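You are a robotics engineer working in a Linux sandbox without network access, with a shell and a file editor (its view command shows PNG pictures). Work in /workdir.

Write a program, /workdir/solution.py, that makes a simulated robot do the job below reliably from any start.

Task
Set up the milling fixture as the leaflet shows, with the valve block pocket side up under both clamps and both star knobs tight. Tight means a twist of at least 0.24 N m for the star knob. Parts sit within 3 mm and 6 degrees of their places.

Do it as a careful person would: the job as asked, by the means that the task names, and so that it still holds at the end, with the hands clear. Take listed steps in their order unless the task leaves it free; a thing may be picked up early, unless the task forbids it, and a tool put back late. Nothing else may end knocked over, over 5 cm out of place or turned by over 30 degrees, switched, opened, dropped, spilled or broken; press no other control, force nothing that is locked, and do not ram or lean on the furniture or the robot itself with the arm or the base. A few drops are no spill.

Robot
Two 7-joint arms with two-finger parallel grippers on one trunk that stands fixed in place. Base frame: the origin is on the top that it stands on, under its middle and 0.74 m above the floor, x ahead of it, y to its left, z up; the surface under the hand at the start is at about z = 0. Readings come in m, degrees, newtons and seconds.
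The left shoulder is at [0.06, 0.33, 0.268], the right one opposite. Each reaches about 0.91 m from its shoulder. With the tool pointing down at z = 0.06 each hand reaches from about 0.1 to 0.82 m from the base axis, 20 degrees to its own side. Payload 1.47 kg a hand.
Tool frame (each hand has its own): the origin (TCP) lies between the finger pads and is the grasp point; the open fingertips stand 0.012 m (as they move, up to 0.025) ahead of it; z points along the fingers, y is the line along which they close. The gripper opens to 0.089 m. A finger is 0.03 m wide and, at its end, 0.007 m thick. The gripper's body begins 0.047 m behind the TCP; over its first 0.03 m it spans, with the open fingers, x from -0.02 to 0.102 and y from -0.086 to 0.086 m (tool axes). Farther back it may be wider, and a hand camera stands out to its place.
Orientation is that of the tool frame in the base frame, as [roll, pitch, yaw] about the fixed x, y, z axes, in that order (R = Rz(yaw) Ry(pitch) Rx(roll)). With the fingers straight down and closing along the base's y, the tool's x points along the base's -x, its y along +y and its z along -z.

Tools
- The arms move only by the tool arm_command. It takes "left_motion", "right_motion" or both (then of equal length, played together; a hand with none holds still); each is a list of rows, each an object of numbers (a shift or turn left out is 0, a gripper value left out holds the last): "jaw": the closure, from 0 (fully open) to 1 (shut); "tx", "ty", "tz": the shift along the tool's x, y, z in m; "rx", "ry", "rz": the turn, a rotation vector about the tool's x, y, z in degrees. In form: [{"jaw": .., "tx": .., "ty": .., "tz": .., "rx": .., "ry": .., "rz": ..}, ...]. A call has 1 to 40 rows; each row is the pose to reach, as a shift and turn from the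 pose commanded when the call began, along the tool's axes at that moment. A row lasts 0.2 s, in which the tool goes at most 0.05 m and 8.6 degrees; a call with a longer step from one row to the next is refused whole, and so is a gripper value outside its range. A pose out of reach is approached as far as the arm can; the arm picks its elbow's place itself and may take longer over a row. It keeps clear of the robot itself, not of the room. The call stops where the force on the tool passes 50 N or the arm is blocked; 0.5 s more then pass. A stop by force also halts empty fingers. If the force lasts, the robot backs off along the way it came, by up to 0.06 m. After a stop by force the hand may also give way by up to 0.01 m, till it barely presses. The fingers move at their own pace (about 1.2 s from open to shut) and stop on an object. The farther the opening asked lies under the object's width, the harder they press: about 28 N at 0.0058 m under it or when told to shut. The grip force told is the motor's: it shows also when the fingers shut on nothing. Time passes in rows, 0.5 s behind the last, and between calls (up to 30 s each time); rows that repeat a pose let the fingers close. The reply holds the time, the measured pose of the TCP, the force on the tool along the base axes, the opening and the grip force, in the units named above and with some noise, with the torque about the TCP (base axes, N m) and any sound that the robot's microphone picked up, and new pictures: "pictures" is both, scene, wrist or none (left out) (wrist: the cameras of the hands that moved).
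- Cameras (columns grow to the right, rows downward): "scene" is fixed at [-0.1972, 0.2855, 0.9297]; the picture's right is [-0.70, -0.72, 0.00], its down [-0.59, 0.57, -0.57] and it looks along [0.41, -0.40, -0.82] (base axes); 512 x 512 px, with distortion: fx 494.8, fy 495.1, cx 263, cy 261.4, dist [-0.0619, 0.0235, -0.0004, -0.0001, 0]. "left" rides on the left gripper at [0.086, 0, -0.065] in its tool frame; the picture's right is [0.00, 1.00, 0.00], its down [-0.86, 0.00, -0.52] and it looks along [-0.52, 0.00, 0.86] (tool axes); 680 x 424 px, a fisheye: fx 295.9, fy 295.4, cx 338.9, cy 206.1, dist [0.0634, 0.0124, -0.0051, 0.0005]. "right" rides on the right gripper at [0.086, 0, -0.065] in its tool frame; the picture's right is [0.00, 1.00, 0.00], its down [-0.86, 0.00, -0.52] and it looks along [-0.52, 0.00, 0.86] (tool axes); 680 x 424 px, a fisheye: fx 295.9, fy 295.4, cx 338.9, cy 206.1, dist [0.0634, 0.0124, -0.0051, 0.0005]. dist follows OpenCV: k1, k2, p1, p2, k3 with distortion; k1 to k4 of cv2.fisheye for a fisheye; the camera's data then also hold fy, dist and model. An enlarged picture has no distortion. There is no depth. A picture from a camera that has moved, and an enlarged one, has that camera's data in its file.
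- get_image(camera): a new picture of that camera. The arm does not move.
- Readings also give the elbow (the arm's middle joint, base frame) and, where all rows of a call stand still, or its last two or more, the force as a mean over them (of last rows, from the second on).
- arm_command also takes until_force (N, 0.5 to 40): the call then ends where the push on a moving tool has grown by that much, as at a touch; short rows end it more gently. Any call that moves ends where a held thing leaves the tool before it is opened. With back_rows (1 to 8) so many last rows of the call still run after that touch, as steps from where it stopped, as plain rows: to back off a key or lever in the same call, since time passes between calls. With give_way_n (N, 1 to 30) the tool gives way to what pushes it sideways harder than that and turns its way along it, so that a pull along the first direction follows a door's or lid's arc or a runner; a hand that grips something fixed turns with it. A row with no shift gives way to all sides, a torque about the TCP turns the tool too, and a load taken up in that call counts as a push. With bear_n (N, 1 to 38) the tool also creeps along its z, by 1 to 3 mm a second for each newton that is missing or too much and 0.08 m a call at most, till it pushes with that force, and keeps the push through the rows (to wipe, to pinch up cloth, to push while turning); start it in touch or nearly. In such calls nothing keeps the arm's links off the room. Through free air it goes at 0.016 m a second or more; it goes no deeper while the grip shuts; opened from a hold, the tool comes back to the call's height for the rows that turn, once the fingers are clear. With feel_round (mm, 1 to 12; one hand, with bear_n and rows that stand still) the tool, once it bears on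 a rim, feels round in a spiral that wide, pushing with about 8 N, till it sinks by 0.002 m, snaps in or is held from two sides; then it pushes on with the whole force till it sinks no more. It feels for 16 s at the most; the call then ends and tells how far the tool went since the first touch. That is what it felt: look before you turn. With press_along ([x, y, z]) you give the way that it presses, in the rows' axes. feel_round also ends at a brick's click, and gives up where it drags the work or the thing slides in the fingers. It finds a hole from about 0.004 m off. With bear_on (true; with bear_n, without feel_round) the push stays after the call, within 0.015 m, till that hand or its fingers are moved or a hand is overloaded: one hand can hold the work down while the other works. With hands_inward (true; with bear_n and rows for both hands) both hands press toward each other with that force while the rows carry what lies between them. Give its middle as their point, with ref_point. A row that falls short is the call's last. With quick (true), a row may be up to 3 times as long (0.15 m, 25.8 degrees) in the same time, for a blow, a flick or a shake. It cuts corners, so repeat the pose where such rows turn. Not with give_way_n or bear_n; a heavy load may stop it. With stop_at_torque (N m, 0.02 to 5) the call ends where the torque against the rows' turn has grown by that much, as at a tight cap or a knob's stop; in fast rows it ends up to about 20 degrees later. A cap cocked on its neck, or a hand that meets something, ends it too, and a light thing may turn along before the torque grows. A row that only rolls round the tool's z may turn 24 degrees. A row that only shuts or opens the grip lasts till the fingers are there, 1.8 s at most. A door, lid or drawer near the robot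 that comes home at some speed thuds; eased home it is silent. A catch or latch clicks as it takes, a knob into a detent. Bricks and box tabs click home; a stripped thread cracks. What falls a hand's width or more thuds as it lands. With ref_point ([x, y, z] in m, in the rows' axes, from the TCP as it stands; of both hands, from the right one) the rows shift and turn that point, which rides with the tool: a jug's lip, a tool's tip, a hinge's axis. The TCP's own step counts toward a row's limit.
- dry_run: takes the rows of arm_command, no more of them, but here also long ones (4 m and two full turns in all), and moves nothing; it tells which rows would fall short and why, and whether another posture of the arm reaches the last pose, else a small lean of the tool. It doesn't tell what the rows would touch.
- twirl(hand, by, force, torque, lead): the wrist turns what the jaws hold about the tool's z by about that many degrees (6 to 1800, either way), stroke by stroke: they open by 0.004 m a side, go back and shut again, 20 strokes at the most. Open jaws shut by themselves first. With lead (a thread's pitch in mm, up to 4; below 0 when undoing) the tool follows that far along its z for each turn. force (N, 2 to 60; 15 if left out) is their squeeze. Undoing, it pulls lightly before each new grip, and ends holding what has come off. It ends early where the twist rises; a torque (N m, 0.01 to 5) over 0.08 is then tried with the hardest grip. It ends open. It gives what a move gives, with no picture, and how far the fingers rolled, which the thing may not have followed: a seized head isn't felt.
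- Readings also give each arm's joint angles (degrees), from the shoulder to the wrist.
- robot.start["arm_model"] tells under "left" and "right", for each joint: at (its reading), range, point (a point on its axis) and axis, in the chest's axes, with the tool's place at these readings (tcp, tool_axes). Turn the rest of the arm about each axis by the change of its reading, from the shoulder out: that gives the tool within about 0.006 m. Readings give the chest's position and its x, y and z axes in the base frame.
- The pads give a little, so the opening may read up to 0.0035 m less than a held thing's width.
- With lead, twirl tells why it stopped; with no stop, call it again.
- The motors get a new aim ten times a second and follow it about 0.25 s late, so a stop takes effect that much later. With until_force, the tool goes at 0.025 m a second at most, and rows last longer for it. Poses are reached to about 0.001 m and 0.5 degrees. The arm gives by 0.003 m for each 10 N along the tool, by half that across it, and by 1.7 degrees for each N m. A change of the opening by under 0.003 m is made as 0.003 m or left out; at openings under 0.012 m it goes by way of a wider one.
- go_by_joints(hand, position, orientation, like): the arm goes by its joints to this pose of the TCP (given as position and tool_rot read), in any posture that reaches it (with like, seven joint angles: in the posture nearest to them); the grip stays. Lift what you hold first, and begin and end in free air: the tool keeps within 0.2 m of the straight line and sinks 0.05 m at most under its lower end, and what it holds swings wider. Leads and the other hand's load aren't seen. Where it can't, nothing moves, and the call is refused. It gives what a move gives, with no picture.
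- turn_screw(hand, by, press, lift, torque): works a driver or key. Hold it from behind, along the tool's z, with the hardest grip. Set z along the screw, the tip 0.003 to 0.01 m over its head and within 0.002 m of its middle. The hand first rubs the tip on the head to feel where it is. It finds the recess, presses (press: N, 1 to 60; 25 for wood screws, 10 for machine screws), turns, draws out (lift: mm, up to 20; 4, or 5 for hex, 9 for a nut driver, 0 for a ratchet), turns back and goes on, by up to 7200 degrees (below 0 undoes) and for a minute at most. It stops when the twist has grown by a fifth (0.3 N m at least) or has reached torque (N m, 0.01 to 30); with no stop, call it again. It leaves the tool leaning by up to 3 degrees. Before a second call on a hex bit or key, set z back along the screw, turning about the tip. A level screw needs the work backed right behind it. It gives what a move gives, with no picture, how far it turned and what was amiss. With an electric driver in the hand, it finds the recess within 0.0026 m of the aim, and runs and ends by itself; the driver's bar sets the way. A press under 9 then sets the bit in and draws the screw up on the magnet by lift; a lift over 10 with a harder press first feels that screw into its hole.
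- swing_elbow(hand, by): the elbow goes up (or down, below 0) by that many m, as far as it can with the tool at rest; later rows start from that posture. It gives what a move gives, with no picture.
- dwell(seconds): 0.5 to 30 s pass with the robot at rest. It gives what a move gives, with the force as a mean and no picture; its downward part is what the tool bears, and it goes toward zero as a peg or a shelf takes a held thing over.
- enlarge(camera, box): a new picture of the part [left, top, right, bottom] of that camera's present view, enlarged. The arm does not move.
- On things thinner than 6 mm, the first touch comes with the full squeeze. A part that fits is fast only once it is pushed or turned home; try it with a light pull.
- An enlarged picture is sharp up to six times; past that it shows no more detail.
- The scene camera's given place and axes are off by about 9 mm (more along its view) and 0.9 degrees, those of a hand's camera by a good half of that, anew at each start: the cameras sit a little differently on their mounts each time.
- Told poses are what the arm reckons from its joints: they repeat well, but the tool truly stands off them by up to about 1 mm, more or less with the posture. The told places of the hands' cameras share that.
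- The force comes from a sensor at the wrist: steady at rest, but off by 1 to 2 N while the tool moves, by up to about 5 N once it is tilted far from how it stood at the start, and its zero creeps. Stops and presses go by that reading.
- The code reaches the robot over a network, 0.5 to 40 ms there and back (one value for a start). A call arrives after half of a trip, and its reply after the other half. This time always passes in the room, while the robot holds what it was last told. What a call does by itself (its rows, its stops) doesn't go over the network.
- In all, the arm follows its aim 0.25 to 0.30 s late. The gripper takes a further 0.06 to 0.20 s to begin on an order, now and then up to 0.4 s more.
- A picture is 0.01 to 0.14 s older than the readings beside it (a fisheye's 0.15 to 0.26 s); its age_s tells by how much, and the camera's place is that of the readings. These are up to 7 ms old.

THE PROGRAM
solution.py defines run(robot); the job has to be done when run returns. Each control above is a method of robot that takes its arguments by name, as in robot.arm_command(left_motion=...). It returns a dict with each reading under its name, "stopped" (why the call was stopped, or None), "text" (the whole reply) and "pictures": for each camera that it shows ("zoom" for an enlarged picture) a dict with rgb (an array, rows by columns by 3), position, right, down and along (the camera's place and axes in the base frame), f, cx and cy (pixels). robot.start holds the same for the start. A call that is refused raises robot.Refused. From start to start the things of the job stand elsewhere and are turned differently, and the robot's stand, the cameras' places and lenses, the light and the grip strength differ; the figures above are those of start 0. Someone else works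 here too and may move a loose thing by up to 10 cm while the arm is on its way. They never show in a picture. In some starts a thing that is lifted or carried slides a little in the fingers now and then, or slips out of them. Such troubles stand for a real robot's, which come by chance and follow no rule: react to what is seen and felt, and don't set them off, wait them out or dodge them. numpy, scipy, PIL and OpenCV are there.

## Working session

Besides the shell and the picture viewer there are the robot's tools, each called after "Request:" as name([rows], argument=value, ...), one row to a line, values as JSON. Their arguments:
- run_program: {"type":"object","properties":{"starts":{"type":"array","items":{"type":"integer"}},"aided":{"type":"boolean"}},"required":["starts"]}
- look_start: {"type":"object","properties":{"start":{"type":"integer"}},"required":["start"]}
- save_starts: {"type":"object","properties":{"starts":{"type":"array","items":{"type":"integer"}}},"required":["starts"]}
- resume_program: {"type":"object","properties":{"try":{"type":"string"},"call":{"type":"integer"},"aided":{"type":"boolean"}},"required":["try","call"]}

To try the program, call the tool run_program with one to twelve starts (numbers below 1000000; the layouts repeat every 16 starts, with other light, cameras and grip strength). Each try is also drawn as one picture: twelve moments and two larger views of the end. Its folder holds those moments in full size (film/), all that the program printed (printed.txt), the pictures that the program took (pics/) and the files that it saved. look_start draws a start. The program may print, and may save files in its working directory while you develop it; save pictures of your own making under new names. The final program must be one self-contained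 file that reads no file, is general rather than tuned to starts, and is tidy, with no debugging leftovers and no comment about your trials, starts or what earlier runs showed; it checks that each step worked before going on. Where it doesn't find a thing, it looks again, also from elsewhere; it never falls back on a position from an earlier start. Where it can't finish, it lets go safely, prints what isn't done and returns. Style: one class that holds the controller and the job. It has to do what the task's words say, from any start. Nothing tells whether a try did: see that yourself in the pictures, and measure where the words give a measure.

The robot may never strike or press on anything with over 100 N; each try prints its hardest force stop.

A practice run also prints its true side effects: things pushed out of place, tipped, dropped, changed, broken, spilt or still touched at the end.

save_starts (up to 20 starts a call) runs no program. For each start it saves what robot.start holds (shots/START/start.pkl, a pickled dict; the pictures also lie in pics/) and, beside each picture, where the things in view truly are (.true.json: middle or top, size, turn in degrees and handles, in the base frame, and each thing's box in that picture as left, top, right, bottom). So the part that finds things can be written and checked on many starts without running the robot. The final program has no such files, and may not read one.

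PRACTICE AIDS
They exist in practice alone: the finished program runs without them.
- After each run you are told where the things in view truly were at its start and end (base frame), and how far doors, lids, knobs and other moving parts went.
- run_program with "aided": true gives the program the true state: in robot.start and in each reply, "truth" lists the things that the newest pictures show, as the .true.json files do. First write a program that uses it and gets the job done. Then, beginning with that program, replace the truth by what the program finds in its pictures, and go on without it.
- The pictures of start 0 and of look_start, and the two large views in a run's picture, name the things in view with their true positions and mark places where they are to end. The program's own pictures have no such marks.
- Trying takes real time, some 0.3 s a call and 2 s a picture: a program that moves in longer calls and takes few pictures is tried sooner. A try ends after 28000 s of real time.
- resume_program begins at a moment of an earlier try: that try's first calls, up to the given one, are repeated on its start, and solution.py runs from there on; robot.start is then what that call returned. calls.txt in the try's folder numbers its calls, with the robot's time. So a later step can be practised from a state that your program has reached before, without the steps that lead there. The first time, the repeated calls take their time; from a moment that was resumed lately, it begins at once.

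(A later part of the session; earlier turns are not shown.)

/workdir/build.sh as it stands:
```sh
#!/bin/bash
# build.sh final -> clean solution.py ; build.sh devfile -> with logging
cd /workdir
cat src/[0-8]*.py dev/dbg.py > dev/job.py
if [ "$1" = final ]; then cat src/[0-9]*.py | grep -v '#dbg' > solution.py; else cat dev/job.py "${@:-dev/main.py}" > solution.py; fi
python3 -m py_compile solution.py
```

```bash
cd /workdir && cat src/50_plan.py src/60_handle.py src/70_job.py src/99_run.py
```

```text
    # ------------------------------------------------------------------------------- grasp planning

    @staticmethod
    def alike(kind, frame):
        """The poses in which a part looks the same; one that lies gets those with its y level."""
        axis, flips = frame[:3, 2], [np.eye(4)]
        if "pin" in kind or kind == "washer":
            flips.append(pose(2 * SHAPES[kind].middle, tilt=180))
        if PERIODS.get(kind) == 360:
            return [frame]
        if abs(axis[2]) > 0.95:
            frames = [frame @ pose(yaw=yaw) for yaw in range(0, 360, PERIODS.get(kind, 10))]
        else:
            level = pose(frame[:3, 3], heading(axis), np.degrees(np.arccos(axis[2])))
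            frames = [level, level @ pose(yaw=180)]
        return [one @ flip for flip in flips for one in frames]

    def styles(self, part, grip, lean, source, target, floors):
        """Ways for the pads to sit on a part at one lean, cheapest first: in-hand poses with their costs.

        `floors` are the heights that the fingers have to stay above at the source and at the target.
        """
        tip = fingertip(grip.width)
        centre = apply(inverse(grip.frame), part.shape.middle)
        turn = tool_pose((0, 0, 0), 0, lean)
        touch = (grip.touch - grip.touch.mean(0)) @ turn[:3, :3]
        side, depth = (values.ravel() * MM for values in np.meshgrid(np.arange(-40, 41, 2.0), np.arange(-20, 36, 0.7)))
        u, w = touch[:, 0] + side[:, None], depth[:, None] - touch[:, 2]
        weights = ((np.minimum(PAD_HALF_WIDTH - np.abs(u), np.minimum(w, PAD_LENGTH - w)) / MM - 0.5) / 2.5).clip(0, 1)
        total = weights.sum(1) + 1e-9
        mean_u, mean_w = (weights * u).sum(1) / total, (weights * w).sum(1) / total
        length = np.sqrt(12 * (weights * ((u - mean_u[:, None]) ** 2 + (w - mean_w[:, None]) ** 2)).sum(1) / total)
        places = grip.touch.mean(0) - np.c_[side, 0 * side, tip - depth] @ turn[:3, :3].T
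        arms = places + np.c_[mean_u, 0 * side, tip - mean_w] @ turn[:3, :3].T - centre
        costs = (grip.cost + 6 * MM / (length + 1e-6) + 3 / np.sqrt(total) + 0.4 * (mean_u / PAD_HALF_WIDTH) ** 2
                 + 0.1 * np.abs(side) / PAD_HALF_WIDTH)
        lows = []
        corners = np.array([(x, 0, z) for x in (-PAD_HALF_WIDTH, PAD_HALF_WIDTH) for z in (tip, tip - PAD_LENGTH)])
        for frame, floor in zip((source, target), floors):
            frame = frame @ grip.frame
            lows.append(apply(frame, places[:, None] + corners @ turn[:3, :3].T)[..., 2].min(1) - floor)
            costs += 0.2 * (norm((arms @ frame[:3, :3].T)[:, :2]) / 0.012) ** 2
        costs[total < 2] = np.inf
        chosen = set()
        for lane in (side == 0, (side < -5 * MM) & (side > -13 * MM), (side > 5 * MM) & (side < 13 * MM), side < -13 * MM, side > 13 * MM):
            for first in FINGER_HEIGHTS:
                for second in FINGER_HEIGHTS:
                    allowed = np.where(lane & (lows[0] >= first) & (lows[1] >= second), costs, np.inf)
                    chosen |= {allowed.argmin()} if allowed.min() < 6 else set()
        return [Record(in_hand=inverse(grip.frame @ shifted(turn, places[k])), cost=costs[k], side=side[k],
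                       contact=np.array([mean_u[k], 0, tip - mean_w[k]])) for k in chosen]

    def floor(self, part, frame):
        """The height that fingers have to stay above to reach a part at a pose."""
        place = apply(frame, part.shape.middle) * (1, 1, 0) + UP * 0.01
        tops = [top * MM for thing, top in ((self.plate, PLATE_TOP), (self.holder, HOLDER_TOP))
                if distance(thing.shape.solids[:1], apply(inverse(thing.pose), place)) < 0]
        return max([apply(frame, part.shape.hull)[:, 2].min()] + tops)

    def awkwardness(self, hand, tools):
        """What it costs an arm to take tool poses: its posture, room for its wrist, and failures near them."""
        angles, costs = self.postures(hand, np.r_[tools, [shifted(backed(tool, 0.03), UP * 0.02) for tool in tools]])
        costs = costs.reshape(2, -1).max(0)
        joints = self.chain(hand, angles[:len(tools)])[1]
        links = np.concatenate([np.linspace(joints[:, a], joints[:, b], 5, axis=1) for a, b in ((3, 4), (4, 6))], 1)
        costs[self.room(hand, links, [self.fixed[1 + HANDS.index(hand)]]) < 0.055] = np.inf
        for side, tool in self.failures:
            if side == hand:
                turned = np.degrees(np.arccos(((np.einsum("nij,ij->n", tools[:, :3, :3], tool[:3, :3]) - 1) / 2).clip(-1, 1)))
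                costs += 3 * np.exp(-(turned / 35) ** 2) * (norm(tools[:, :3, 3] - tool[:3, 3]) < 0.03)
        return costs

    def best_pose(self, hand, part, tools, costs, width, lift, limit):
        """The cheapest of some tool poses at which the hand has room, also lifted and drawn back; or None."""
        order = [k for k in np.argsort(costs) if costs[k] < limit]
        width += 6 * MM + 5 * MM * (part.kind == "knob")
        best = None
        for batch in (order[:5], order[5:]):
            if not batch or (best and best.cost < costs[batch[0]] + 0.1):
                continue
            near = tools[batch]
            fingers, body = (cloud @ near[:, :3, :3].transpose(0, 2, 1) + near[:, None, :3, 3] for cloud in self.hand_points(width))
            fine = self.room(hand, fingers + UP * 0.5 * MM, [part]) > 0
            if not fine.any():
                continue
            batch, near, fingers, body = np.array(batch)[fine], near[fine], fingers[fine], body[fine]
            back = -near[:, None, :3, 2]
            beside = self.room(hand, np.concatenate([fingers + UP * 4 * MM, fingers + UP * lift, fingers + 0.04 * back], 1), [part], table=False)
            around = self.room(hand, np.concatenate([body, body + UP * lift, body + 0.06 * back], 1), [part])
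            totals = costs[batch] + 1.2 * np.exp(-beside / (2 * MM)) + 1.5 * np.exp(-around / (10 * MM))
            totals[(beside < 0) | (around < 4 * MM)] = np.inf
            k = totals.argmin()
            if totals[k] < limit and (best is None or totals[k] < best.cost):
                best = Record(tool=near[k], cost=totals[k], index=batch[k],
                              opening=min(FULL_GAP, width + np.clip(2 * beside[k] - 3 * MM, 0, 6 * MM)))
        return best

    def plan(self, part, goal, limit):
        """The best way to take a part from where it rests to a goal, or None."""
        sources = np.array(self.alike(part.kind, part.pose))
        floors = self.floor(part, part.pose), self.floor(part, goal.frames[0])
        lift = PULL_OUT if part.stowed else 0.012
        options = []
        for grip in GRIPS[part.kind]:
            for lean in (0,) if goal.upright else range(-180, 180, 5):
                ends = []
                for frames, extra, way in ((sources, np.zeros(len(sources)), lift), (goal.frames, goal.costs, goal.lift)):
                    tools = frames @ grip.frame @ tool_pose(grip.touch.mean(0), 0, lean)
                    leans = np.degrees(np.arctan2(tools[:, 2, 0], -tools[:, 2, 2]))
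                    kept = (np.abs(tools[:, 2, 1]) < 0.25) & (leans > -41) & (leans < 71)
                    ends.append(Record(frames=frames[kept], tools=tools[kept], leans=leans[kept], extra=extra[kept], lift=way, costs={}))
                if not all(len(end.frames) for end in ends):
                    continue
                least = [np.abs(end.leans).argmin() for end in ends]
                slant = [end.leans[k] for end, k in zip(ends, least)]
                if abs(slant[0] - slant[1]) < 20 and lean % 10:
                    continue
                base = sum(0.45 * (value / 35) ** 2 + 0.005 * abs(value) for value in slant)
                for style in self.styles(part, grip, lean, *(end.frames[k] for end, k in zip(ends, least)), floors):
                    if not (goal.upright and style.side):
                        options.append((base + style.cost, grip, style, ends))
        best = None
        for cost, grip, style, ends in sorted(options, key=lambda option: option[0]):
            if cost > limit:
                break
            if distance(part.shape.solids, apply(inverse(style.in_hand), self.hand_points(grip.width)[1])).min() < 2 * MM:
                continue
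            for hand in HANDS:
                total, found = cost + 0.25 * (hand in self.parked), []
                for end in ends:
                    if hand not in end.costs:
                        end.costs[hand] = self.awkwardness(hand, end.tools) + end.extra
                if total + sum(end.costs[hand].min() for end in ends) > limit:
                    continue
                for end in ends:
                    choice = self.best_pose(hand, part, end.frames @ inverse(style.in_hand), end.costs[hand], grip.width,
                                            end.lift, limit - total)
                    if choice is None:
                        break
                    found.append(choice)
                    total += choice.cost
                else:
                    limit = total - 0.05
                    best = Record(hand=hand, cost=total, in_hand=style.in_hand, contact=style.contact, width=grip.width,
                                  tool=found[0].tool, opening=found[0].opening, lift=lift, goal=goal)
                    best.place = found[1]  #dbg
        return best

    def plan_place(self, goal):
        """The best tool pose for setting the held part on one of a goal's poses, with that pose; or None."""
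        held = self.held
        tools = goal.frames @ inverse(held.in_hand)
        kept = np.flatnonzero(tools[:, 2, 2] < -0.15)
        if len(kept) == 0:
            return None
        costs = self.awkwardness(held.hand, tools[kept]) + goal.costs[kept] + 1.5 * (1 + tools[kept, 2, 2])
        choice = self.best_pose(held.hand, held.part, tools[kept], costs, held.gap, goal.lift, 12.0)
        if choice:
            choice.target = goal.frames[kept[choice.index]]
        return choice

    def seat_goal(self, seat):
        """The poses in which a part fills a seat."""
        frame, knob = self.plate.pose @ seat.pose, seat.kind == "knob"
        frames = [frame @ pose(yaw=yaw) for yaw in range(0, 360, 10)] if knob else self.alike(seat.kind, frame)
        return Record(frames=np.array(frames), costs=np.zeros(len(frames)), lift=seat.depth + HOVER, upright=knob, seat=seat)

    def bench_goal(self, part, seat, tilt):
        """Poses at a tilt on free spots of the bench, from which a seat is easy to reach."""
        spots = np.array([(x, y, 0.0) for x in np.arange(0.2, 0.53, 0.02) for y in np.arange(-0.66, 0.67, 0.02)])
        free = self.room("left", spots[:, None] + UP * 0.012, [part], table=False) - part.shape.reach
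        place = (self.plate.pose @ seat.pose)[:3, 3]
        costs = 2 * np.exp(-free / 0.015) + 1.5 * norm(spots - middle(part)) + 0.7 * norm(spots - place) + 9 * (free < 0.012)
        reach = []
        for hand in HANDS:
            tools = [tool_pose(spot + UP * 0.03, heading(spot - self.bases[hand]), -10) for spot in [place, *spots]]
            ease = self.postures(hand, tools)[1].clip(0, 5)
            reach.append(ease[0] + ease[1:] + 6 * np.abs(norm(spots - self.bases[hand]) - 0.43).clip(0.08))
        costs += np.min(reach, 0)
        chosen = []
        for k in np.argsort(costs):
            if len(chosen) < 8 and all(norm(spots[k] - spots[other]) > 0.09 for other in chosen):
                chosen.append(k)
        targets = [(frame, 0.6 * (costs[k] - costs[chosen[0]])) for k in chosen for yaw in range(0, 360, 20)
                   for frame in self.alike(part.kind, resting(part.kind, spots[k], yaw, tilt))[:2 if tilt == 90 else 1]]
        frames, costs = map(np.array, zip(*targets))
        return Record(frames=frames, costs=costs, lift=0.025, upright=False, seat=None)

    def plan_next(self, part, seat):
        """The next move of a part: into its seat if a good grasp allows, else to the bench, nearer to upright."""
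        direct = self.plan(part, self.seat_goal(seat), 12.0)
        if direct and direct.cost < 7.5:
            return direct
        tilt = np.degrees(np.arccos(part.pose[2, 2].clip(-1, 1)))
        if "pin" in part.kind or part.kind == "washer":
            tilt = min(tilt, 180 - tilt)
        for rest in (90, 180) if tilt > 135 else (0, 90) if tilt > 30 else (0,):
            relay = self.plan(part, self.bench_goal(part, seat, rest), direct.cost - 2 if direct else 14.0)
            if relay:
                return relay
        return direct

    # ------------------------------------------------------------------------------------- handling

    def check_hold(self, hand):
        """Raises Slipped, with the place, if the fingers have lost the part that they held."""
        held = self.held
        if held and held.hand == hand:
            if self.state["stopped"]:
                self.state = self.robot.dwell(seconds=0.5)
            if self.gap(hand) < held.gap - 4 * MM:
                self.held = None
                self.forget(held.part)
                raise Slipped(apply(self.tool(hand) @ held.in_hand, held.part.shape.middle))

    def feel_to(self, hand, tool, force, stride):
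        """Goes to a pose unless something pushes back first; tells how far from the pose the tool ended."""
        stopped = self.follow(hand, [tool], stride, until_force=force)  #dbg
        log('    feel_to', (self.tool(hand)[:3, 3] - tool[:3, 3]) * 1000, stopped and stopped[:60], self.state[hand + "_wrist_force"])  #dbg
        return norm(self.tool(hand)[:3, 3] - tool[:3, 3])  #dbg
        self.follow(hand, [tool], stride, until_force=force)
        return norm(self.tool(hand)[:3, 3] - tool[:3, 3])

    def rise(self, hand, height):
        return self.move(hand, shifted(self.tool(hand), UP * height), 0.008)

    def stand_off(self, hand, tool, part, opening):
        """The pose, back along the fingers from a grasp, at which they are clear of the part and its neighbours."""
        tools = [backed(tool, way) for way in np.arange(0.025, 0.09, 0.005)]
        ahead = apply(inverse(tool) @ part.pose, part.shape.hull)[:, 2].min()
        clear = (self.clearance(hand, tools, opening)[0] > 0.012) & (np.arange(0.025, 0.09, 0.005) + ahead > fingertip(opening) + 0.012)
        return tools[clear.argmax() if clear.any() else 6]

    def close_up(self, hand, part, frame, margin, more=()):
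        """An enlarged picture of a part at a pose, with a margin round it."""
        points = apply(frame, part.shape.hull)[:, None] + margin * np.r_[np.eye(3), -np.eye(3)]
        return self.photograph(hand, np.concatenate([points.reshape(-1, 3), *more]))

    def pick(self, part, plan):
        """Takes a part as planned, after a last look from just before it; true if it is held."""
        hand = plan.hand
        self.set_gap(hand, plan.opening)
        above = self.stand_off(hand, plan.tool, part, plan.opening)
        if not self.travel(hand, above):
            self.failures.append((hand, plan.tool))
            return False
        view = self.close_up(hand, part, part.pose, 0.01)
        others = [self.plate, self.holder] + self.parts
        frame = self.pinpoint([view], part, part.pose, others, 7 * MM)
        match = self.match(view, part, frame, others)
        log('  hover', frame, (apply(frame, part.shape.middle) - middle(part)) * 1000, match)  #dbg
        snap('hover', self, view, part, frame)  #dbg
        if match.score < 0.4:
            self.failures.append((hand, plan.tool))
            self.forget(part)
            return False
        tool, above = (frame @ inverse(part.pose) @ one for one in (plan.tool, above))
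        part.pose = frame
        self.move(hand, backed(above, -6 * MM), exact=True)
        if self.feel_to(hand, tool, 5, 5 * MM) < 2.5 * MM:
            self.move(hand, tool, exact=True)
            self.set_gap(hand, 0)
            log('  grip', self.gap(hand), plan.width, self.state[hand + "_grip_force"], self.state[hand + "_wrist_force"])  #dbg
            if abs(self.gap(hand) - plan.width) < 2.5 * MM:
                miss = (inverse(self.tool(hand)) @ tool)[:3, 3] * (1, 0, 1)
                self.held = Record(hand=hand, part=part, gap=self.gap(hand), in_hand=shifted(plan.in_hand, miss), contact=plan.contact)
                part.stowed = False
                self.rise(hand, plan.lift)
                return True
            self.set_gap(hand, plan.opening)
            self.forget(part)
        self.move(hand, above, 0.01)
        self.failures.append((hand, plan.tool))
        return False

    def measure_hold(self, view):
        """Finds how the held part truly sits between the pads; false if the picture doesn't tell."""
        held = self.held
        pivot = view.tool @ pose(held.contact)

        def moved(frame, values):
            return pivot @ twist(values) @ inverse(pivot) @ frame

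        def fitted(frame, shift, turn):
            spread = np.r_[np.array([shift, 0.6, shift]) * MM, np.radians([0.4, turn, 0.4])]
            frame = moved(frame, self.settle([view], held.part, lambda values: [moved(frame, values)], spread))
            return self.match(view, held.part, frame).score, frame

        start = view.tool @ held.in_hand
        score, frame = fitted(start, 0.9, 1.5)
        log('  in hand', untwist(inverse(pivot) @ frame @ inverse(start) @ pivot) * np.r_[[1000] * 3, [57.3] * 3], score)  #dbg
        if score < 0.65:
            turned = [moved(start, (0, 0, 0, 0, turn, 0)) for turn in np.radians(np.arange(-60, 61, 4))]
            found = self.sweep(view, held.part, turned, (UP, 0.15 * view.tool[:3, 1]), 0.012, step=0.7 * MM)
            other = max((fitted(rough, 1.5, 3) for _, rough in found[:4]), key=lambda entry: entry[0], default=(0, None))
            if other[0] > score + 0.08:
                score, frame = other
            log('  in hand again', untwist(inverse(pivot) @ frame @ inverse(start) @ pivot) * np.r_[[1000] * 3, [57.3] * 3], score)  #dbg
        snap('hold', self, view, held.part, frame)  #dbg
        if score > 0.35:
            held.in_hand = inverse(view.tool) @ frame
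        return score > 0.35

    def present(self, goal):
        """Brings the held part over the best pose of a goal and measures it there; gives the choice, or None."""
        held = self.held
        for _ in range(5):
            choice = self.plan_place(goal)
            log('  place', choice)  #dbg
            if choice is None:
                break
            if not self.travel(held.hand, shifted(choice.tool, UP * goal.lift)):
                self.failures.append((held.hand, choice.tool))
                continue
            mouth = choice.target @ pose(held.part.shape.middle)
            mouth = np.r_[mouth[:2, 3], apply(choice.target, held.part.shape.hull)[:, 2].min() + goal.lift - HOVER]
            choice.view = self.close_up(held.hand, held.part, self.tool(held.hand) @ held.in_hand, 0.008, [mouth + ring(0.014, 0)])
            before = held.in_hand
            self.measure_hold(choice.view)
            change = untwist(held.in_hand @ inverse(before))
            if norm(change[:3]) < 4 * MM and norm(change[3:]) < np.radians(5):
                return choice
        return None

    def release(self, opening, frame):
        """Lets go of the held part, which then rests at the given pose, and draws the hand clear of it."""
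        held, self.held = self.held, None
        held.part.pose = frame
        self.set_gap(held.hand, opening)
        self.move(held.hand, self.stand_off(held.hand, self.tool(held.hand), held.part, opening), 0.008)

    def put_down(self, goal):
        """Sets the held part on the bench; false if no pose of the goal can be reached."""
        choice = self.present(goal)
        if choice:
            hand, tool = self.held.hand, choice.target @ inverse(self.held.in_hand)
            self.move(hand, shifted(tool, UP * 8 * MM), 0.008, exact=True)
            self.feel_to(hand, shifted(tool, -UP * 4 * MM), 2.5, 1 * MM)
            self.release(choice.opening, choice.target)
        return choice is not None

    def seating(self, hand, part, target, depth):
        """How far a part stands above its seat, as a new picture shows; None if it isn't in line with the seat."""
        view = self.close_up(hand, part, target, 0.008, [apply(target, part.shape.hull) + UP * depth])
        others = [self.plate] + self.parts
        best = max((shifted(target, UP * rise) for rise in np.arange(-1 * MM, depth + 3 * MM, 0.7 * MM)),
                   key=lambda frame: self.match(view, part, frame, others).score)
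        frame = self.refine([view], part, best, (0.4, 0.4, 1.5, 0.5, 0.5, 1), others)
        match = self.match(view, part, frame, others)
        log('  seating', (apply(frame, part.shape.middle) - apply(target, part.shape.middle)) * 1000, match)  #dbg
        snap('seat', self, view, part, frame)  #dbg
        return frame[2, 3] - target[2, 3] if match.score > 0.4 else None

    def screw_down(self, hand):
        for _ in range(3):
            self.state = self.robot.twirl(hand=hand, by=1800, force=20, torque=0.4, lead=1.25)
            log('    twirl', self.tool(hand), self.state["stopped"], {k: v for k, v in self.state.items() if k not in ("text", "pictures") and not k.startswith(HANDS[hand == "left"])}, self.state["text"].split("chest axes")[-1][50:], self.state["text"].split("clock")[0])  #dbg
            if self.state["stopped"]:
                break

    def insert(self, goal):
        """Lowers the held part into its seat and lets go; true if it is then seen to sit there."""
        hand, part, seat = self.held.hand, self.held.part, goal.seat
        for attempt in range(3):
            choice = self.present(goal)
            if choice is None:
                break
            plate = self.refine([choice.view], self.plate, self.plates[hand], (1.2, 1.2, 0, 0, 0, 0), self.parts)
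            log('  plate', (plate[:3, 3] - self.plates[hand][:3, 3]) * 1000, self.match(choice.view, self.plate, plate, self.parts))  #dbg
            target = plate @ inverse(self.plate.pose) @ choice.target
            tool = target @ inverse(self.held.in_hand)
            self.move(hand, shifted(tool, UP * (seat.depth + 4 * MM)), 0.01, exact=True)
            self.feel_to(hand, shifted(tool, -UP * 5 * MM), 10, 1.5 * MM)
            if self.tool(hand)[2, 3] - tool[2, 3] > 1.5 * MM:
                self.command(hand, [{}] * 3, bear_n=12, feel_round=4, press_along=(-self.tool(hand)[2, :3]).tolist())
                log('    feel', (self.tool(hand)[:3, 3] - tool[:3, 3]) * 1000, self.state["stopped"], self.state["text"].split("chest axes")[-1][50:])  #dbg
                self.check_hold(hand)
            if part.kind == "knob":
                self.screw_down(hand)
                target = self.tool(hand) @ self.held.in_hand
                rise = 0.0
            else:
                rise = self.seating(hand, part, target, seat.depth)
            if rise is not None and rise < 1.5 * MM:
                self.release(choice.opening, choice.target)
                rise = self.seating(hand, part, target, seat.depth)
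                part.seated = rise is not None and rise < 1.5 * MM or part.kind == "knob"
                if not part.seated:
                    self.forget(part)
                return part.seated
            self.rise(hand, tool[2, 3] + goal.lift - self.tool(hand)[2, 3])
            self.failures.append((hand, tool))
        return False

    # -------------------------------------------------------------------------------------- the job

    def fill(self, seat):
        """Brings a part of the right kind into a seat."""
        focus = self.plate.pose[:3, 3]
        for _ in range(10):
            if not self.loose(seat.kind):
                self.search(focus, np.array([0.12, 0.12]))
            if not self.loose(seat.kind):
                raise Unfinished(f"no {seat.kind} was found")
            part = min(self.loose(seat.kind), key=lambda part: norm(middle(part) - (self.plate.pose @ seat.pose)[:3, 3]))
            focus = middle(part)
            plan = self.plan_next(part, seat)
            log(self.state["clock"], seat.kind, part.pose, plan and (plan.hand, 'direct' if plan.goal.seat else 'RELAY', plan.cost, plan.tool, plan.opening, plan.in_hand))  #dbg
            if plan is None:
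                raise Unfinished(f"the {seat.kind} cannot be grasped where it lies")
            try:
                if self.pick(part, plan):
                    if plan.goal.seat and self.insert(plan.goal):
                        return
                    goals = [plan.goal] * (not plan.goal.seat) + [self.bench_goal(part, seat, tilt) for tilt in RESTS[part.kind]]
                    if self.held and not any(self.put_down(goal) for goal in goals):
                        raise Unfinished(f"the {seat.kind} could not be put down")
            except Slipped as slip:
                focus = slip.args[0]
                log('  SLIPPED', focus)  #dbg
        raise Unfinished(f"the {seat.kind} would not go into its seat")

    def run(self):
        seats = [Record(kind=kind, pose=pose(np.array(place) * MM, yaw), depth=depth * MM) for kind, place, yaw, depth in SEATS]
        try:
            self.survey()
            self.search(self.plate.pose[:3, 3], np.array([0.2, 0.3]))
            for part in self.parts: log('found', part.kind, part.pose, part.merit)  #dbg
            for seat in seats:
                self.fill(seat)
        except Unfinished as reason:
            print("Not done:", reason)


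def run(robot):
    FixtureJob(robot).run()
```

```bash
cd /workdir && cat dev/dbg.py dev/main.py dev/post.py dev/t11.py dev/truth.py dev/viz.py dev/mont.py; ls runs
```

```text
import pickle, time, traceback, os
np.set_printoptions(suppress=True, linewidth=200, precision=4)
LOG = []
def _f(x):
    if isinstance(x, Record): return '{' + ' '.join(f'{k}={_f(v)}' for k, v in vars(x).items()) + '}'
    if isinstance(x, dict): return '{' + ' '.join(f'{k}={_f(v)}' for k, v in x.items()) + '}'
    if isinstance(x, np.ndarray) and x.shape == (4, 4): return f'<{(x[:3, 3] * 1000).round(1)} yaw {yaw_and_lean(x)[0]:.1f} lean {yaw_and_lean(x)[1]:.1f}>' if x[2, 2] < 0 else f'<{(x[:3, 3] * 1000).round(1)} yaw {heading(x[:3, 0]):.1f} z {x[:3, 2].round(3)}>'
    if isinstance(x, (float, np.floating)): return f'{x:.4g}'
    if isinstance(x, (tuple, list)): return '(' + ', '.join(map(_f, x)) + ')'
    return str(x)
def log(*a):
    line = ' '.join(map(_f, a))
    if os.environ.get('SHOWLOG'): print(line)
    elif LOG:
        with open('log.txt', 'a') as f: f.write(line + '\n')
SNAPS = []
def snap(tag, J, v, thing, frame):
    if not LOG: return
    im = v.lens['rgb']; s = 400 / im.shape[1]
    out = cv2.resize(im, None, fx=s, fy=s, interpolation=cv2.INTER_AREA)
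    out = (255 * (out / 255.) ** 0.7).astype(np.uint8)
    o = J.outline(v, thing, frame, J.things() if tag != 'hold' else (), limit=300)
    if len(o.points):
        for x, y in (J.project(v, apply(frame, o.points)) + 0.5) * s - 0.5:
            if 0 <= x < 400 and 0 <= y < 400: cv2.circle(out, (int(x * 16), int(y * 16)), 8, (0, 255, 0), -1, cv2.LINE_AA, 4)
    cv2.putText(out, f'{len(SNAPS)} {tag} {thing.kind}', (4, 16), 0, 0.55, (255, 255, 0), 1)
    cv2.imwrite(f's{len(SNAPS):03d}_{tag}.jpg', out[..., ::-1])
    log('      [snap', len(SNAPS), ']')
    SNAPS.append(1)


def run(robot):
    LOG.append(1)
    J = FixtureJob(robot)
    views = []
    shoot = J.photograph
    def keep(*a, **k):
        v = shoot(*a, **k)
        import copy
        w = Record(**{**vars(v), 'cache': {}})
        w.lens = {**v.lens, 'rgb': cv2.imencode('.png', v.lens['rgb'])[1]}
        if w.held: w.held = Record(**{**vars(w.held), 'part': Record(**{**vars(w.held.part), 'shape': None})})
        w.parts = [Record(**{**vars(p), 'shape': None}) for p in J.parts]
        w.holder = J.holder and J.holder.pose
        w.clock = J.state['clock']
        log('      [view', len(views), ']')
        views.append(w); return v
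    J.photograph = keep
    t = time.process_time()
    try:
        J.run()
    except Exception:
        log(traceback.format_exc()); print(traceback.format_exc())
    print('seated', sum(p.seated for p in J.parts), 'views', len(views), 'cpu', round(time.process_time() - t))
    del J.photograph
    J.robot = None; J.last_fit = None; J.doubts = []
    pickle.dump((views, vars(J)), open('job.pkl', 'wb'))
from viz import *
import job
F=job._f
def reload(d):
    V,state=pickle.load(open(f'/workdir/runs/{d}/job.pkl','rb'))
    J=FixtureJob.__new__(FixtureJob); vars(J).update(state)
    for t in J.fixed+list(J.parked_arms.values())+[J.plate,J.holder,J.leaflet]+J.parts+([J.held.part] if J.held else []):
        if t is not None: t.shape=SHAPES.get(t.kind)
    J.hand_clouds={}
    for v in V:
        v.lens['rgb']=cv2.imdecode(v.lens['rgb'],1)
        for p in v.parts+([v.held.part] if v.held else []): p.shape=SHAPES[p.kind]
    return J,V
def seats(): return [Record(kind=kind, pose=pose(np.array(place) * MM, yaw), depth=depth * MM) for kind, place, yaw, depth in SEATS]
def desc(pl):
    return None if pl is None else f"{pl.hand} c={pl.cost:.2f} w={pl.width*1000:.0f} pick {F(pl.pick.tool)} {pl.pick.cost:.1f} o={pl.pick.opening*1000:.0f} place {F(pl.place.tool)} {pl.place.cost:.1f}"
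from post import *
J,V=reload('013_start1'); J.failures=[]; J.phantoms=[]
J.parked_arms={hand: J.thing(f"parked {hand}", pose(base, PARK_AZIMUTH * np.sign(base[1]))) for hand, base in J.bases.items()}
for seat in seats()[1:]:
    part=J.loose(seat.kind)[0]
    for k in range(3):
        t=time.time(); pl=J.plan_next(part,seat)
        print(seat.kind,f'{time.time()-t:.1f}s',pl and (pl.hand,bool(pl.goal.seat),round(pl.cost,1),F(pl.tool),F(pl.place.tool)))
        if not pl or pl.goal.seat: break
        part.pose=pl.place.tool@pl.in_hand; part.stowed=False
    part.pose=J.plate.pose@seat.pose; part.seated=True
import json,glob,numpy as np
NAMES={'rest button':'button','thick locating pin':'thick pin','thin locating pin':'thin pin','tooling ball':'ball','valve block':'block','heel post':'post','strap clamp':'clamp','thick washer':'washer','star knob':'knob','fixture parts holder':'holder','leaflet':'leaflet'}
def truth(n):
    out={}
    for f in glob.glob(f'/workdir/shots/{n%16}/pics/*.true.json'):
        d=json.load(open(f)); d=d if isinstance(d,list) else d.get('things',d)
        for t in d: out[(t['name'],tuple(t['centre']))]=t
    return list(out.values())
if __name__=='__main__':
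    import matplotlib; matplotlib.use('Agg')
import sys,pickle,time,json,glob; sys.path.insert(0,'/workdir/dev')
from job import *
from mont import show
np.set_printoptions(suppress=True,linewidth=170,precision=4)
def overlay(J,v,things,crop=None,size=480,gain=1.0,others=()):
    im=v.lens['rgb']
    if crop is None: x0,y0,s=0,0,size/im.shape[1]; H=int(im.shape[0]*s)
    else:
        c=J.project(v,crop[0]); r=crop[1]*J.scale(v,crop[0]); x0,y0=c-r; s=size/2/r; H=size
    M=np.array([[s,0,-x0*s],[0,s,-y0*s]])
    out=cv2.warpAffine(im,M,(size,H),flags=cv2.INTER_CUBIC)
    out=(255*(out/255.*gain).clip(0,1)**0.75).astype(np.uint8)
    for t in things:
        o=J.outline(v,t,t.pose,others,limit=2000)
        if len(o.points)==0: continue
        p=(J.project(v,apply(t.pose,o.points))-(x0,y0))*s
        for x,y in p:
            if 0<=x<size and 0<=y<H: cv2.circle(out,(int(x*16),int(y*16)),8,(0,255,0),-1,cv2.LINE_AA,4)
    return out
def load(d):
    V,start=pickle.load(open(d+'/survey.pkl','rb'))
    J=FixtureJob(Record(start=start)); return J,V
def fmt(f): return None if f is None else f"{(f[:3,3]*1000).round(1)} yaw {heading(f[:3,0]):.2f} z {f[:3,2].round(4)}"
import os
def prepared(d):
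    J,V=load(d)
    over=[v for v in V if v.tag=='over']
    for v in over:
        f=J.spot_plate(v)
        if f is not None: J.plate=J.thing('plate',f); break
    for h in HANDS: J.calibrate(h,[v for v in V if v.tag=='cal' and v.hand==h])
    for v in V: v.cache={}
    return J,V
from truth import truth,NAMES
def furnished(d):
    J,V=prepared(d); over=[v for v in V if v.tag=='over']
    J.leaflet=J.thing('leaflet',J.spot_leaflet(over)[1])
    hs=[h for h in (J.spot_holder(v) for v in over) if h is not None]
    J.holder=J.thing('holder',hs[-1])
    return J,V
def true_parts(J,n):
    out=[]
    for t in truth(n):
        k=NAMES[t['name']]
        if k in RESTS:
            f=resting(k,(t['centre'][0],t['centre'][1],max(0,t['foot_top_z'][0]) if t['tilt']==0 else 0),t['yaw'],t['tilt'])
            out.append(J.thing(k,f)); out[-1].t=t
    return out
import cv2,glob,numpy as np,sys
def mont(ims,cols,out,w=None):
    if w: ims=[cv2.resize(i,(w,int(i.shape[0]*w/i.shape[1])),interpolation=cv2.INTER_AREA) for i in ims]
    H=max(i.shape[0] for i in ims);W=max(i.shape[1] for i in ims)
    rows=(len(ims)+cols-1)//cols
    M=np.zeros((H*rows,W*cols,3),np.uint8)
    for k,i in enumerate(ims): M[k//cols*H:k//cols*H+i.shape[0],k%cols*W:k%cols*W+i.shape[1]]=i
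    cv2.imwrite(out,M)
if __name__=='__main__':
    cols=int(sys.argv[1]); w=int(sys.argv[2]); f=sys.argv[3:]
    rot=False
    if f[0]=='rot': rot=True; f=f[1:]
    ims=[]
    for x in f:
        i=cv2.imread(x)
        if rot: i=cv2.rotate(i,cv2.ROTATE_180)
        cv2.putText(i,x.split('/')[-1][:-4],(4,18),0,0.6,(0,255,255),1); ims.append(i)
    mont(ims,cols,'/workdir/tmp/a.png',w)

def show(ims,cols=1,w=None,out='/workdir/tmp/a.png'):
    mont([np.ascontiguousarray(i[...,::-1]) if i.ndim==3 else np.dstack([i]*3).astype(np.uint8) for i in ims],cols,out,w)
002_start1
003_start0
004_start0
005_start0
006_start0
007_start8
008_start0
008_start3
008_start7
009_start14
010_start0
010_start3
011_start0
011_start12
011_start14
011_start2
011_start4
011_start7
012_start0
012_start1
012_start12
012_start3
013_start0
013_start1
014_start0
015_start0
016_start0
016_start1
017_start1
018_start0
018_start1
```

View /workdir/start0/pics/000_scene.png

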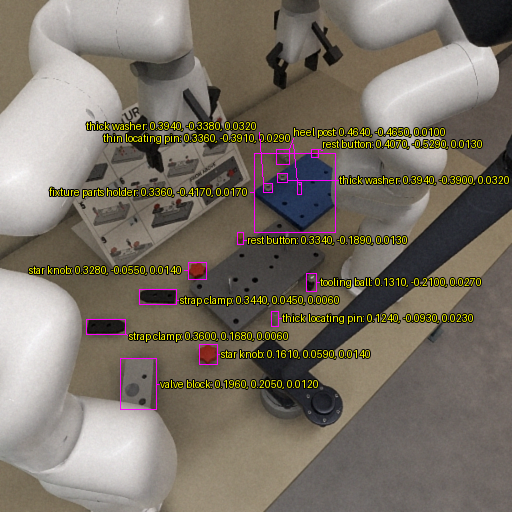

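```bash
cd /workdir && ls pics tmp runs/016_start0 | head -100; ./L 016_start0 | tail -60
```

```text
pics:

runs/016_start0:
calls.txt
film
film.png
job.pkl
log.txt
pics
printed.txt
s000_hover.jpg
s001_hold.jpg
s002_seat.jpg
s003_seat.jpg
s004_hover.jpg
s005_hold.jpg
s006_seat.jpg
s007_seat.jpg
s008_hover.jpg
s009_hold.jpg
s010_seat.jpg
s011_seat.jpg
s012_hover.jpg
s013_hold.jpg
s014_seat.jpg
s015_seat.jpg
s016_hover.jpg
s017_hold.jpg
s018_seat.jpg
s019_seat.jpg
s020_hover.jpg
solution.py

tmp:
B.pkl
a.png
all.txt
b.png
ba.py
ba2.py
ba8_left.pkl
ba8_right.pkl
ba_left.pkl
ba_right.pkl
d0.png
d12.png
d14.png
d2.png
d4.png
d7.png
m0.png
m1.png
m2.png
m3.png
mont.py
o1
o2
prof.py
survey {left=<[ 230.4 -150.7    0. ] yaw 89.9 z [-0. -0.  1.]> right=<[ 229.6 -152.1    0.1] yaw 89.7 z [0.002 0.002 1.   ]>} leaflet 0.9656 [ 0.4585 -0.1378  0.0096] holder [ 0.3328 -0.4186  0.    ]
269.5 button <[ 333.5 -190.9   -0. ] yaw 0.0 z [-0. -0.  1.]> (left, direct, 2.808, <[ 333.5 -190.9   39.8] yaw 0.0 lean 0.0>, 0.028, <[ 0.   0.  39.8] yaw 0.0 lean 0.0>)
  hover <[ 333.6 -190.2    0. ] yaw 0.0 z [0. 0. 1.]> [0.1514 0.6989 0.0036] {score=0.8292 share=1 length=129.1}
    feel_to [ 0.4694  0.0468 -0.1928] None (-0.1, -0.2, 0.1)
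  grip 0.016 0.016 28.4 (-0.5, -0.2, 0.6)
  place {tool=<[211.9 -98.   56.9] yaw -120.3 lean 0.2> cost=0.532 index=15 opening=0.028 target=<[211.9 -98.   17. ] yaw -120.3 z [0.002 0.002 1.   ]>}
  in hand [ 0.212  -0.5222 -0.5961  0.2035  0.193  -0.0012] 0.7446
  plate [-0.1097  0.6032  0.    ] {score=0.9734 share=0.04424 length=64.38}
    feel_to [-0.1059 -0.0912  5.4585] row 13 (left) (0, 0.2, 0.2)
  seating [-0.1026 -0.0799  0.5908] {score=0.7813 share=0.7854 length=97.57}
  seating [-0.1993 -0.0248  0.5913] {score=0.9063 share=0.8029 length=103.9}
306.4 button <[ 405.5 -530.4    0. ] yaw -0.0 z [-0. -0.  1.]> (right, direct, 3.912, <[ 405.5 -534.5   42.2] yaw -90.0 lean -10.0>, 0.02489, <[ 3.3  0.  42.3] yaw 0.0 lean -10.0>)
  hover <[ 406.4 -530.8    0.1] yaw 0.0 z [ 0. -0.  1.]> [ 0.9539 -0.3465  0.1308] {score=0.8059 share=1 length=124.6}
    feel_to [-0.1047 -0.1274 -0.2683] None (-0.5, 0.8, 2)
  grip 0.0157 0.016 27.7 (-0.2, 0.4, 0.9)
  place {tool=<[252.  -99.6  59. ] yaw -20.3 lean -10.1> cost=0.6346 index=25 opening=0.0277 target=<[247.9 -98.2  17. ] yaw -20.3 z [0.002 0.002 1.   ]>}
  in hand [ 0.0729  1.1965 -0.3103 -0.2593 -1.225   0.034 ] 0.7958
  plate [-0.1533 -0.7389  0.    ] {score=0.9549 share=0.05623 length=80.15}
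    feel_to [0.8767 0.4765 5.7886] row 13 (right) (3.9, 0.4, -0.4)
  seating [0.092  0.3467 0.5946] {score=0.7342 share=0.7587 length=92.33}
  seating [0.2228 0.13   0.6109] {score=0.9089 share=0.7837 length=97.02}
346.2 button <[ 107.3 -551.8   -0. ] yaw -0.0 z [ 0. -0.  1.]> (right, direct, 4.543, <[ 106.7 -547.9   43.3] yaw -80.0 lean -20.0>, 0.028, <[18.5  0.  39.3] yaw 0.0 lean -20.0>)
  hover <[ 106.3 -552.5   -0. ] yaw -0.0 z [ 0. -0.  1.]> [-1.0317 -0.7145 -0.0149] {score=0.837 share=1 length=123.3}
    feel_to [ 0.0755 -0.6478 -0.0782] None (-0.3, 0.9, 0.4)
  grip 0.016 0.016 28 (-0.4, 0.7, 0.6)
  place {tool=<[ 229.4 -210.2   60.6] yaw 89.7 lean -20.1> cost=1.765 index=0 opening=0.028 target=<[ 229.3 -206.1   17.2] yaw 89.7 z [0.002 0.002 1.   ]>}
  in hand [-0.1767  0.3692 -0.3596  0.0139  0.218  -0.0048] 0.1619
  in hand again [-1.5834  0.8283 -0.7394  0.0344 -1.168  -0.0075] 0.8018
  plate [0.8326 0.2006 0.    ] {score=0.9252 share=0.06004 length=69.49}
    feel_to [0.229  0.7501 5.8494] row 13 (right) (-1.2, 3.9, -0.3)
  seating [-0.1385  0.2858  0.6   ] {score=0.7645 share=0.7327 length=90.82}
  seating [-0.0506  0.1616  0.2991] {score=0.8714 share=0.7589 length=92.1}
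378.4 thick pin <[124.3 -94.8   0. ] yaw 0.0 z [-0.  0.  1.]> (left, direct, 1.594, <[124.3 -94.8  40.9] yaw -90.0 lean 0.0>, 0.024, <[ 0.   0.  -5.1] yaw 180.0 z [-0.  0.  1.]>)
  hover <[123.9 -93.6   0.1] yaw -0.0 z [-0.  0.  1.]> [-0.3451  1.1378  0.0728] {score=0.8632 share=1 length=108.9}
    feel_to [-0.1117  0.2352 -0.1064] None (-0.2, -0.3, -0.1)
  grip 0.0122 0.012 27.6 (-0.2, -0.3, 0)
  place {tool=<[ 217.8 -127.9   56.9] yaw -80.3 lean 0.1> cost=0.1795 index=19 opening=0.0242 target=<[ 217.8 -127.9   62.1] yaw 99.7 lean -0.1>}
  in hand [-0.6501  0.0511 -0.0582 -0.1804  0.3616  0.0073] 0.7889
  plate [-0.4351  0.6847  0.    ] {score=0.9348 share=0.05766 length=80.45}
    feel_to [-0.3749  0.21    5.0152] row 14 (left) (-0.3, -0.1, 0.6)
  seating [ 0.0446 -0.0828  0.2022] {score=0.8124 share=0.6983 length=75.39}
  seating [-0.0132 -0.3512  0.3242] {score=0.9165 share=0.7112 length=77.22}
418.8 thin pin <[ 336.7 -391.9    6. ] yaw -89.6 z [-0.  0.  1.]> (left, direct, 2.011, <[ 333.7 -383.7   52.9] yaw -69.6 lean 20.0>, 0.02, <[7.9 0.  3.9] yaw 180.0 z [-0.342  0.     0.94 ]>)
  hover <[ 335.7 -391.3    6. ] yaw -89.6 z [-0.  0.  1.]> [-1.0515  0.6047  0.0117] {score=0.8716 share=0.7162 length=49.13}
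    feel_to [ 0.1701 -0.2596 -0.2491] None (-0.2, -0.6, -0.2)
  grip 0.008 0.008 27.4 (-0.1, -0.6, 0)
  place {tool=<[ 209.  -176.4   63.4] yaw -10.3 lean 19.9> cost=0.4578 index=26 opening=0.02 target=<[ 217.5 -177.9   62.2] yaw 169.7 lean 0.1>}
    NOT THERE left <[ 264.3 -296.2  170.5] yaw -39.4 lean 15.5> <[ 209.  -176.4   95.4] yaw -10.3 lean 19.9> (85.5, 31.1, -14, 89.1, -2.2, 47.7, 36.2) 
  place {tool=<[ 225.7 -175.    63.3] yaw -160.3 lean 20.1> cost=0.6002 index=11 opening=0.02 target=<[ 217.5 -177.9   62.2] yaw 19.7 lean -0.1>}
  in hand [-0.3647 -0.5551 -0.4618  0.0765  0.0923  0.0267] 0.7022
  plate [-0.092  -0.0559 -0.    ] {score=0.7157 share=0.01018 length=15.93}
    feel_to [0.2292 0.211  5.373 ] row 14 (left) (-0.5, -0.1, 0.6)
  seating [0.1718 0.2727 1.2405] {score=0.6218 share=0.7263 length=55.39}
  seating [-0.1042  0.3197  1.5219] {score=0.7185 share=0.7164 length=48.57}
453.8 thin pin <[ 475.4 -471.5    4. ] yaw -15.0 lean -90.0> (right, RELAY, 2.037, <[ 453.2 -465.5   26.7] yaw -15.0 lean 0.0>, 0.02, <[23.   0.  22.7] yaw 0.0 lean -90.0>)
  hover <[ 473.1 -467.7    4. ] yaw 165.0 z [-0.968  0.25   0.   ]> [-2.4084  3.6166  0.0217] {score=0.3759 share=1 length=84.32}
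```

```bash
cd /workdir && sed -i 's/rise < 1.5 \* MM/rise < 2.4 * MM/g' src/60_handle.py && ./build.sh
```

```text
(no output)
```

Request:
run_program(starts=[0,5,9])

```text
start 0: the program ran to its end; ended at 1169 s after 570 calls; force stops 0; side effects: none; picture: runs/019_start0/film.png
truly, at the start (base frame, m): rest button middle [0.334, -0.189, 0.013], turned 49.0 degrees; rest button middle [0.107, -0.552, 0.013], turned 30.0 degrees; rest button middle [0.407, -0.529, 0.013], turned -77.0 degrees; thick locating pin middle [0.124, -0.093, 0.023], turned -91.0 degrees; thin locating pin middle [0.336, -0.391, 0.029], turned -89.0 degrees; tooling ball middle [0.131, -0.21, 0.027], turned 47.0 degrees; valve block middle [0.196, 0.205, 0.012], turned -41.0 degrees; heel post middle [0.464, -0.465, 0.01], turned -105.0 degrees; strap clamp middle [0.344, 0.045, 0.006], turned -136.0 degrees; thick washer middle [0.394, -0.338, 0.032], turned -89.0 degrees; heel post middle [0.143, -0.401, 0.028], turned -108.0 degrees; strap clamp middle [0.36, 0.168, 0.006], turned 47.0 degrees; thick washer middle [0.394, -0.39, 0.032], turned -89.0 degrees; star knob middle [0.328, -0.055, 0.014], turned 31.0 degrees; star knob middle [0.161, 0.059, 0.014], turned -13.0 degrees; fixture parts holder middle [0.336, -0.417, 0.017], turned -89.0 degrees
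truly, at the end (base frame, m): rest button middle [0.212, -0.096, 0.03], turned -70.0 degrees; rest button middle [0.23, -0.204, 0.029], turned -160.0 degrees; rest button middle [0.248, -0.096, 0.029], turned -7.0 degrees; thick locating pin middle [0.218, -0.126, 0.039], turned -81.0 degrees; thin locating pin middle [0.218, -0.176, 0.039], turned -176.0 degrees; tooling ball middle [0.286, -0.15, 0.044], turned 28.0 degrees; valve block middle [0.23, -0.15, 0.054], turned -90.0 degrees; heel post middle [0.23, -0.266, 0.045], turned 161.0 degrees; strap clamp middle [0.23, -0.06, 0.072], turned 90.0 degrees; thick washer middle [0.23, -0.066, 0.081], turned -2.0 degrees; heel post middle [0.23, -0.034, 0.045], turned 11.0 degrees; strap clamp middle [0.23, -0.24, 0.072], turned -90.0 degrees; thick washer middle [0.23, -0.234, 0.081], turned -50.0 degrees; star knob middle [0.23, -0.066, 0.098], turned -104.0 degrees; star knob middle [0.23, -0.234, 0.098], turned -31.0 degrees; leaflet middle [0.554, -0.132, 0.133], turned -89.0 degrees
seated 15 views 90 cpu 93

start 5: the program ran to its end; ended at 1188 s after 570 calls; force stops 2, the hardest at 53 N; side effects: none; picture: runs/019_start5/film.png
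truly, at the start (base frame, m): rest button middle [0.268, -0.28, 0.013], turned 156.0 degrees; rest button middle [0.179, 0.21, 0.013], turned 17.0 degrees; rest button middle [0.208, -0.274, 0.013], turned -140.0 degrees; thick locating pin middle [0.123, -0.039, 0.023], turned 100.0 degrees; thin locating pin middle [0.295, -0.114, 0.029], turned -90.0 degrees; tooling ball middle [0.149, 0.044, 0.027], turned -25.0 degrees; valve block middle [0.178, 0.526, 0.012], turned 34.0 degrees; heel post middle [0.171, 0.118, 0.028], turned 69.0 degrees; strap clamp middle [0.374, 0.332, 0.006], turned -168.0 degrees; thick washer middle [0.353, -0.062, 0.032], turned -90.0 degrees; heel post middle [0.396, -0.023, 0.028], turned -90.0 degrees; strap clamp middle [0.266, 0.345, 0.006], turned -46.0 degrees; thick washer middle [0.353, -0.114, 0.032], turned -90.0 degrees; star knob middle [0.531, 0.466, 0.014], turned -69.0 degrees; star knob middle [0.409, 0.209, 0.014], turned 149.0 degrees; leaflet middle [0.609, 0.116, 0.133], turned -92.0 degrees
truly, at the end (base frame, m): rest button middle [0.298, 0.204, 0.029], turned 166.0 degrees; rest button middle [0.28, 0.096, 0.029], turned 44.0 degrees; rest button middle [0.262, 0.204, 0.03], turned 131.0 degrees; thick locating pin middle [0.268, 0.174, 0.039], turned 7.0 degrees; thin locating pin middle [0.268, 0.124, 0.039], turned -19.0 degrees; tooling ball middle [0.336, 0.15, 0.044], turned 45.0 degrees; valve block middle [0.28, 0.15, 0.054], turned -90.0 degrees; heel post middle [0.28, 0.266, 0.045], turned 138.0 degrees; strap clamp middle [0.28, 0.06, 0.072], turned -90.0 degrees; thick washer middle [0.28, 0.234, 0.081], turned -113.0 degrees; heel post middle [0.28, 0.034, 0.045], turned -39.0 degrees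; strap clamp middle [0.28, 0.24, 0.072], turned 90.0 degrees; thick washer middle [0.28, 0.066, 0.081], turned -80.0 degrees; star knob middle [0.28, 0.066, 0.098], turned 158.0 degrees; star knob middle [0.28, 0.234, 0.098], turned 174.0 degrees; leaflet middle [0.609, 0.116, 0.133], turned -92.0 degrees
seated 15 views 97 cpu 100

start 9: the program ran to its end; ended at 1049 s after 495 calls; force stops 0; side effects: none; picture: runs/019_start9/film.png
truly, at the start (base frame, m): rest button middle [0.144, 0.057, 0.013], turned 45.0 degrees; rest button middle [0.135, -0.217, 0.013], turned 113.0 degrees; rest button middle [0.435, -0.211, 0.013], turned 137.0 degrees; thick locating pin middle [0.431, -0.178, 0.023], turned 88.0 degrees; thin locating pin middle [0.28, -0.323, 0.029], turned -88.0 degrees; tooling ball middle [0.181, -0.262, 0.027], turned -107.0 degrees; valve block middle [0.244, 0.331, 0.012], turned -12.0 degrees; heel post middle [0.398, -0.294, 0.028], turned 10.0 degrees; strap clamp middle [0.242, 0.153, 0.006], turned -135.0 degrees; thick washer middle [0.336, -0.27, 0.032], turned -88.0 degrees; heel post middle [0.425, -0.356, 0.028], turned 162.0 degrees; strap clamp middle [0.419, 0.072, 0.006], turned 97.0 degrees; thick washer middle [0.338, -0.322, 0.032], turned -88.0 degrees; star knob middle [0.402, -0.07, 0.014], turned -71.0 degrees; star knob middle [0.388, 0.216, 0.014], turned -2.0 degrees; leaflet middle [0.586, 0.044, 0.133], turned -98.0 degrees
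truly, at the end (base frame, m): rest button middle [0.262, 0.004, 0.03], turned 26.0 degrees; rest button middle [0.28, -0.104, 0.029], turned -27.0 degrees; rest button middle [0.298, 0.004, 0.03], turned 157.0 degrees; thick locating pin middle [0.268, -0.026, 0.039], turned 28.0 degrees; thin locating pin middle [0.268, -0.076, 0.039], turned -80.0 degrees; tooling ball middle [0.336, -0.05, 0.044], turned -107.0 degrees; valve block middle [0.28, -0.05, 0.054], turned -90.0 degrees; heel post middle [0.28, 0.066, 0.045], turned -20.0 degrees; strap clamp middle [0.28, 0.04, 0.072], turned 90.0 degrees; thick washer middle [0.28, 0.034, 0.081], turned -70.0 degrees; heel post middle [0.28, -0.166, 0.045], turned -109.0 degrees; strap clamp middle [0.28, -0.14, 0.072], turned -90.0 degrees; thick washer middle [0.28, -0.134, 0.081], turned -80.0 degrees; star knob middle [0.28, 0.034, 0.098], turned -142.0 degrees; star knob middle [0.28, -0.134, 0.098], turned -98.0 degrees; leaflet middle [0.586, 0.044, 0.133], turned -98.0 degrees
seated 15 views 85 cpu 83
```

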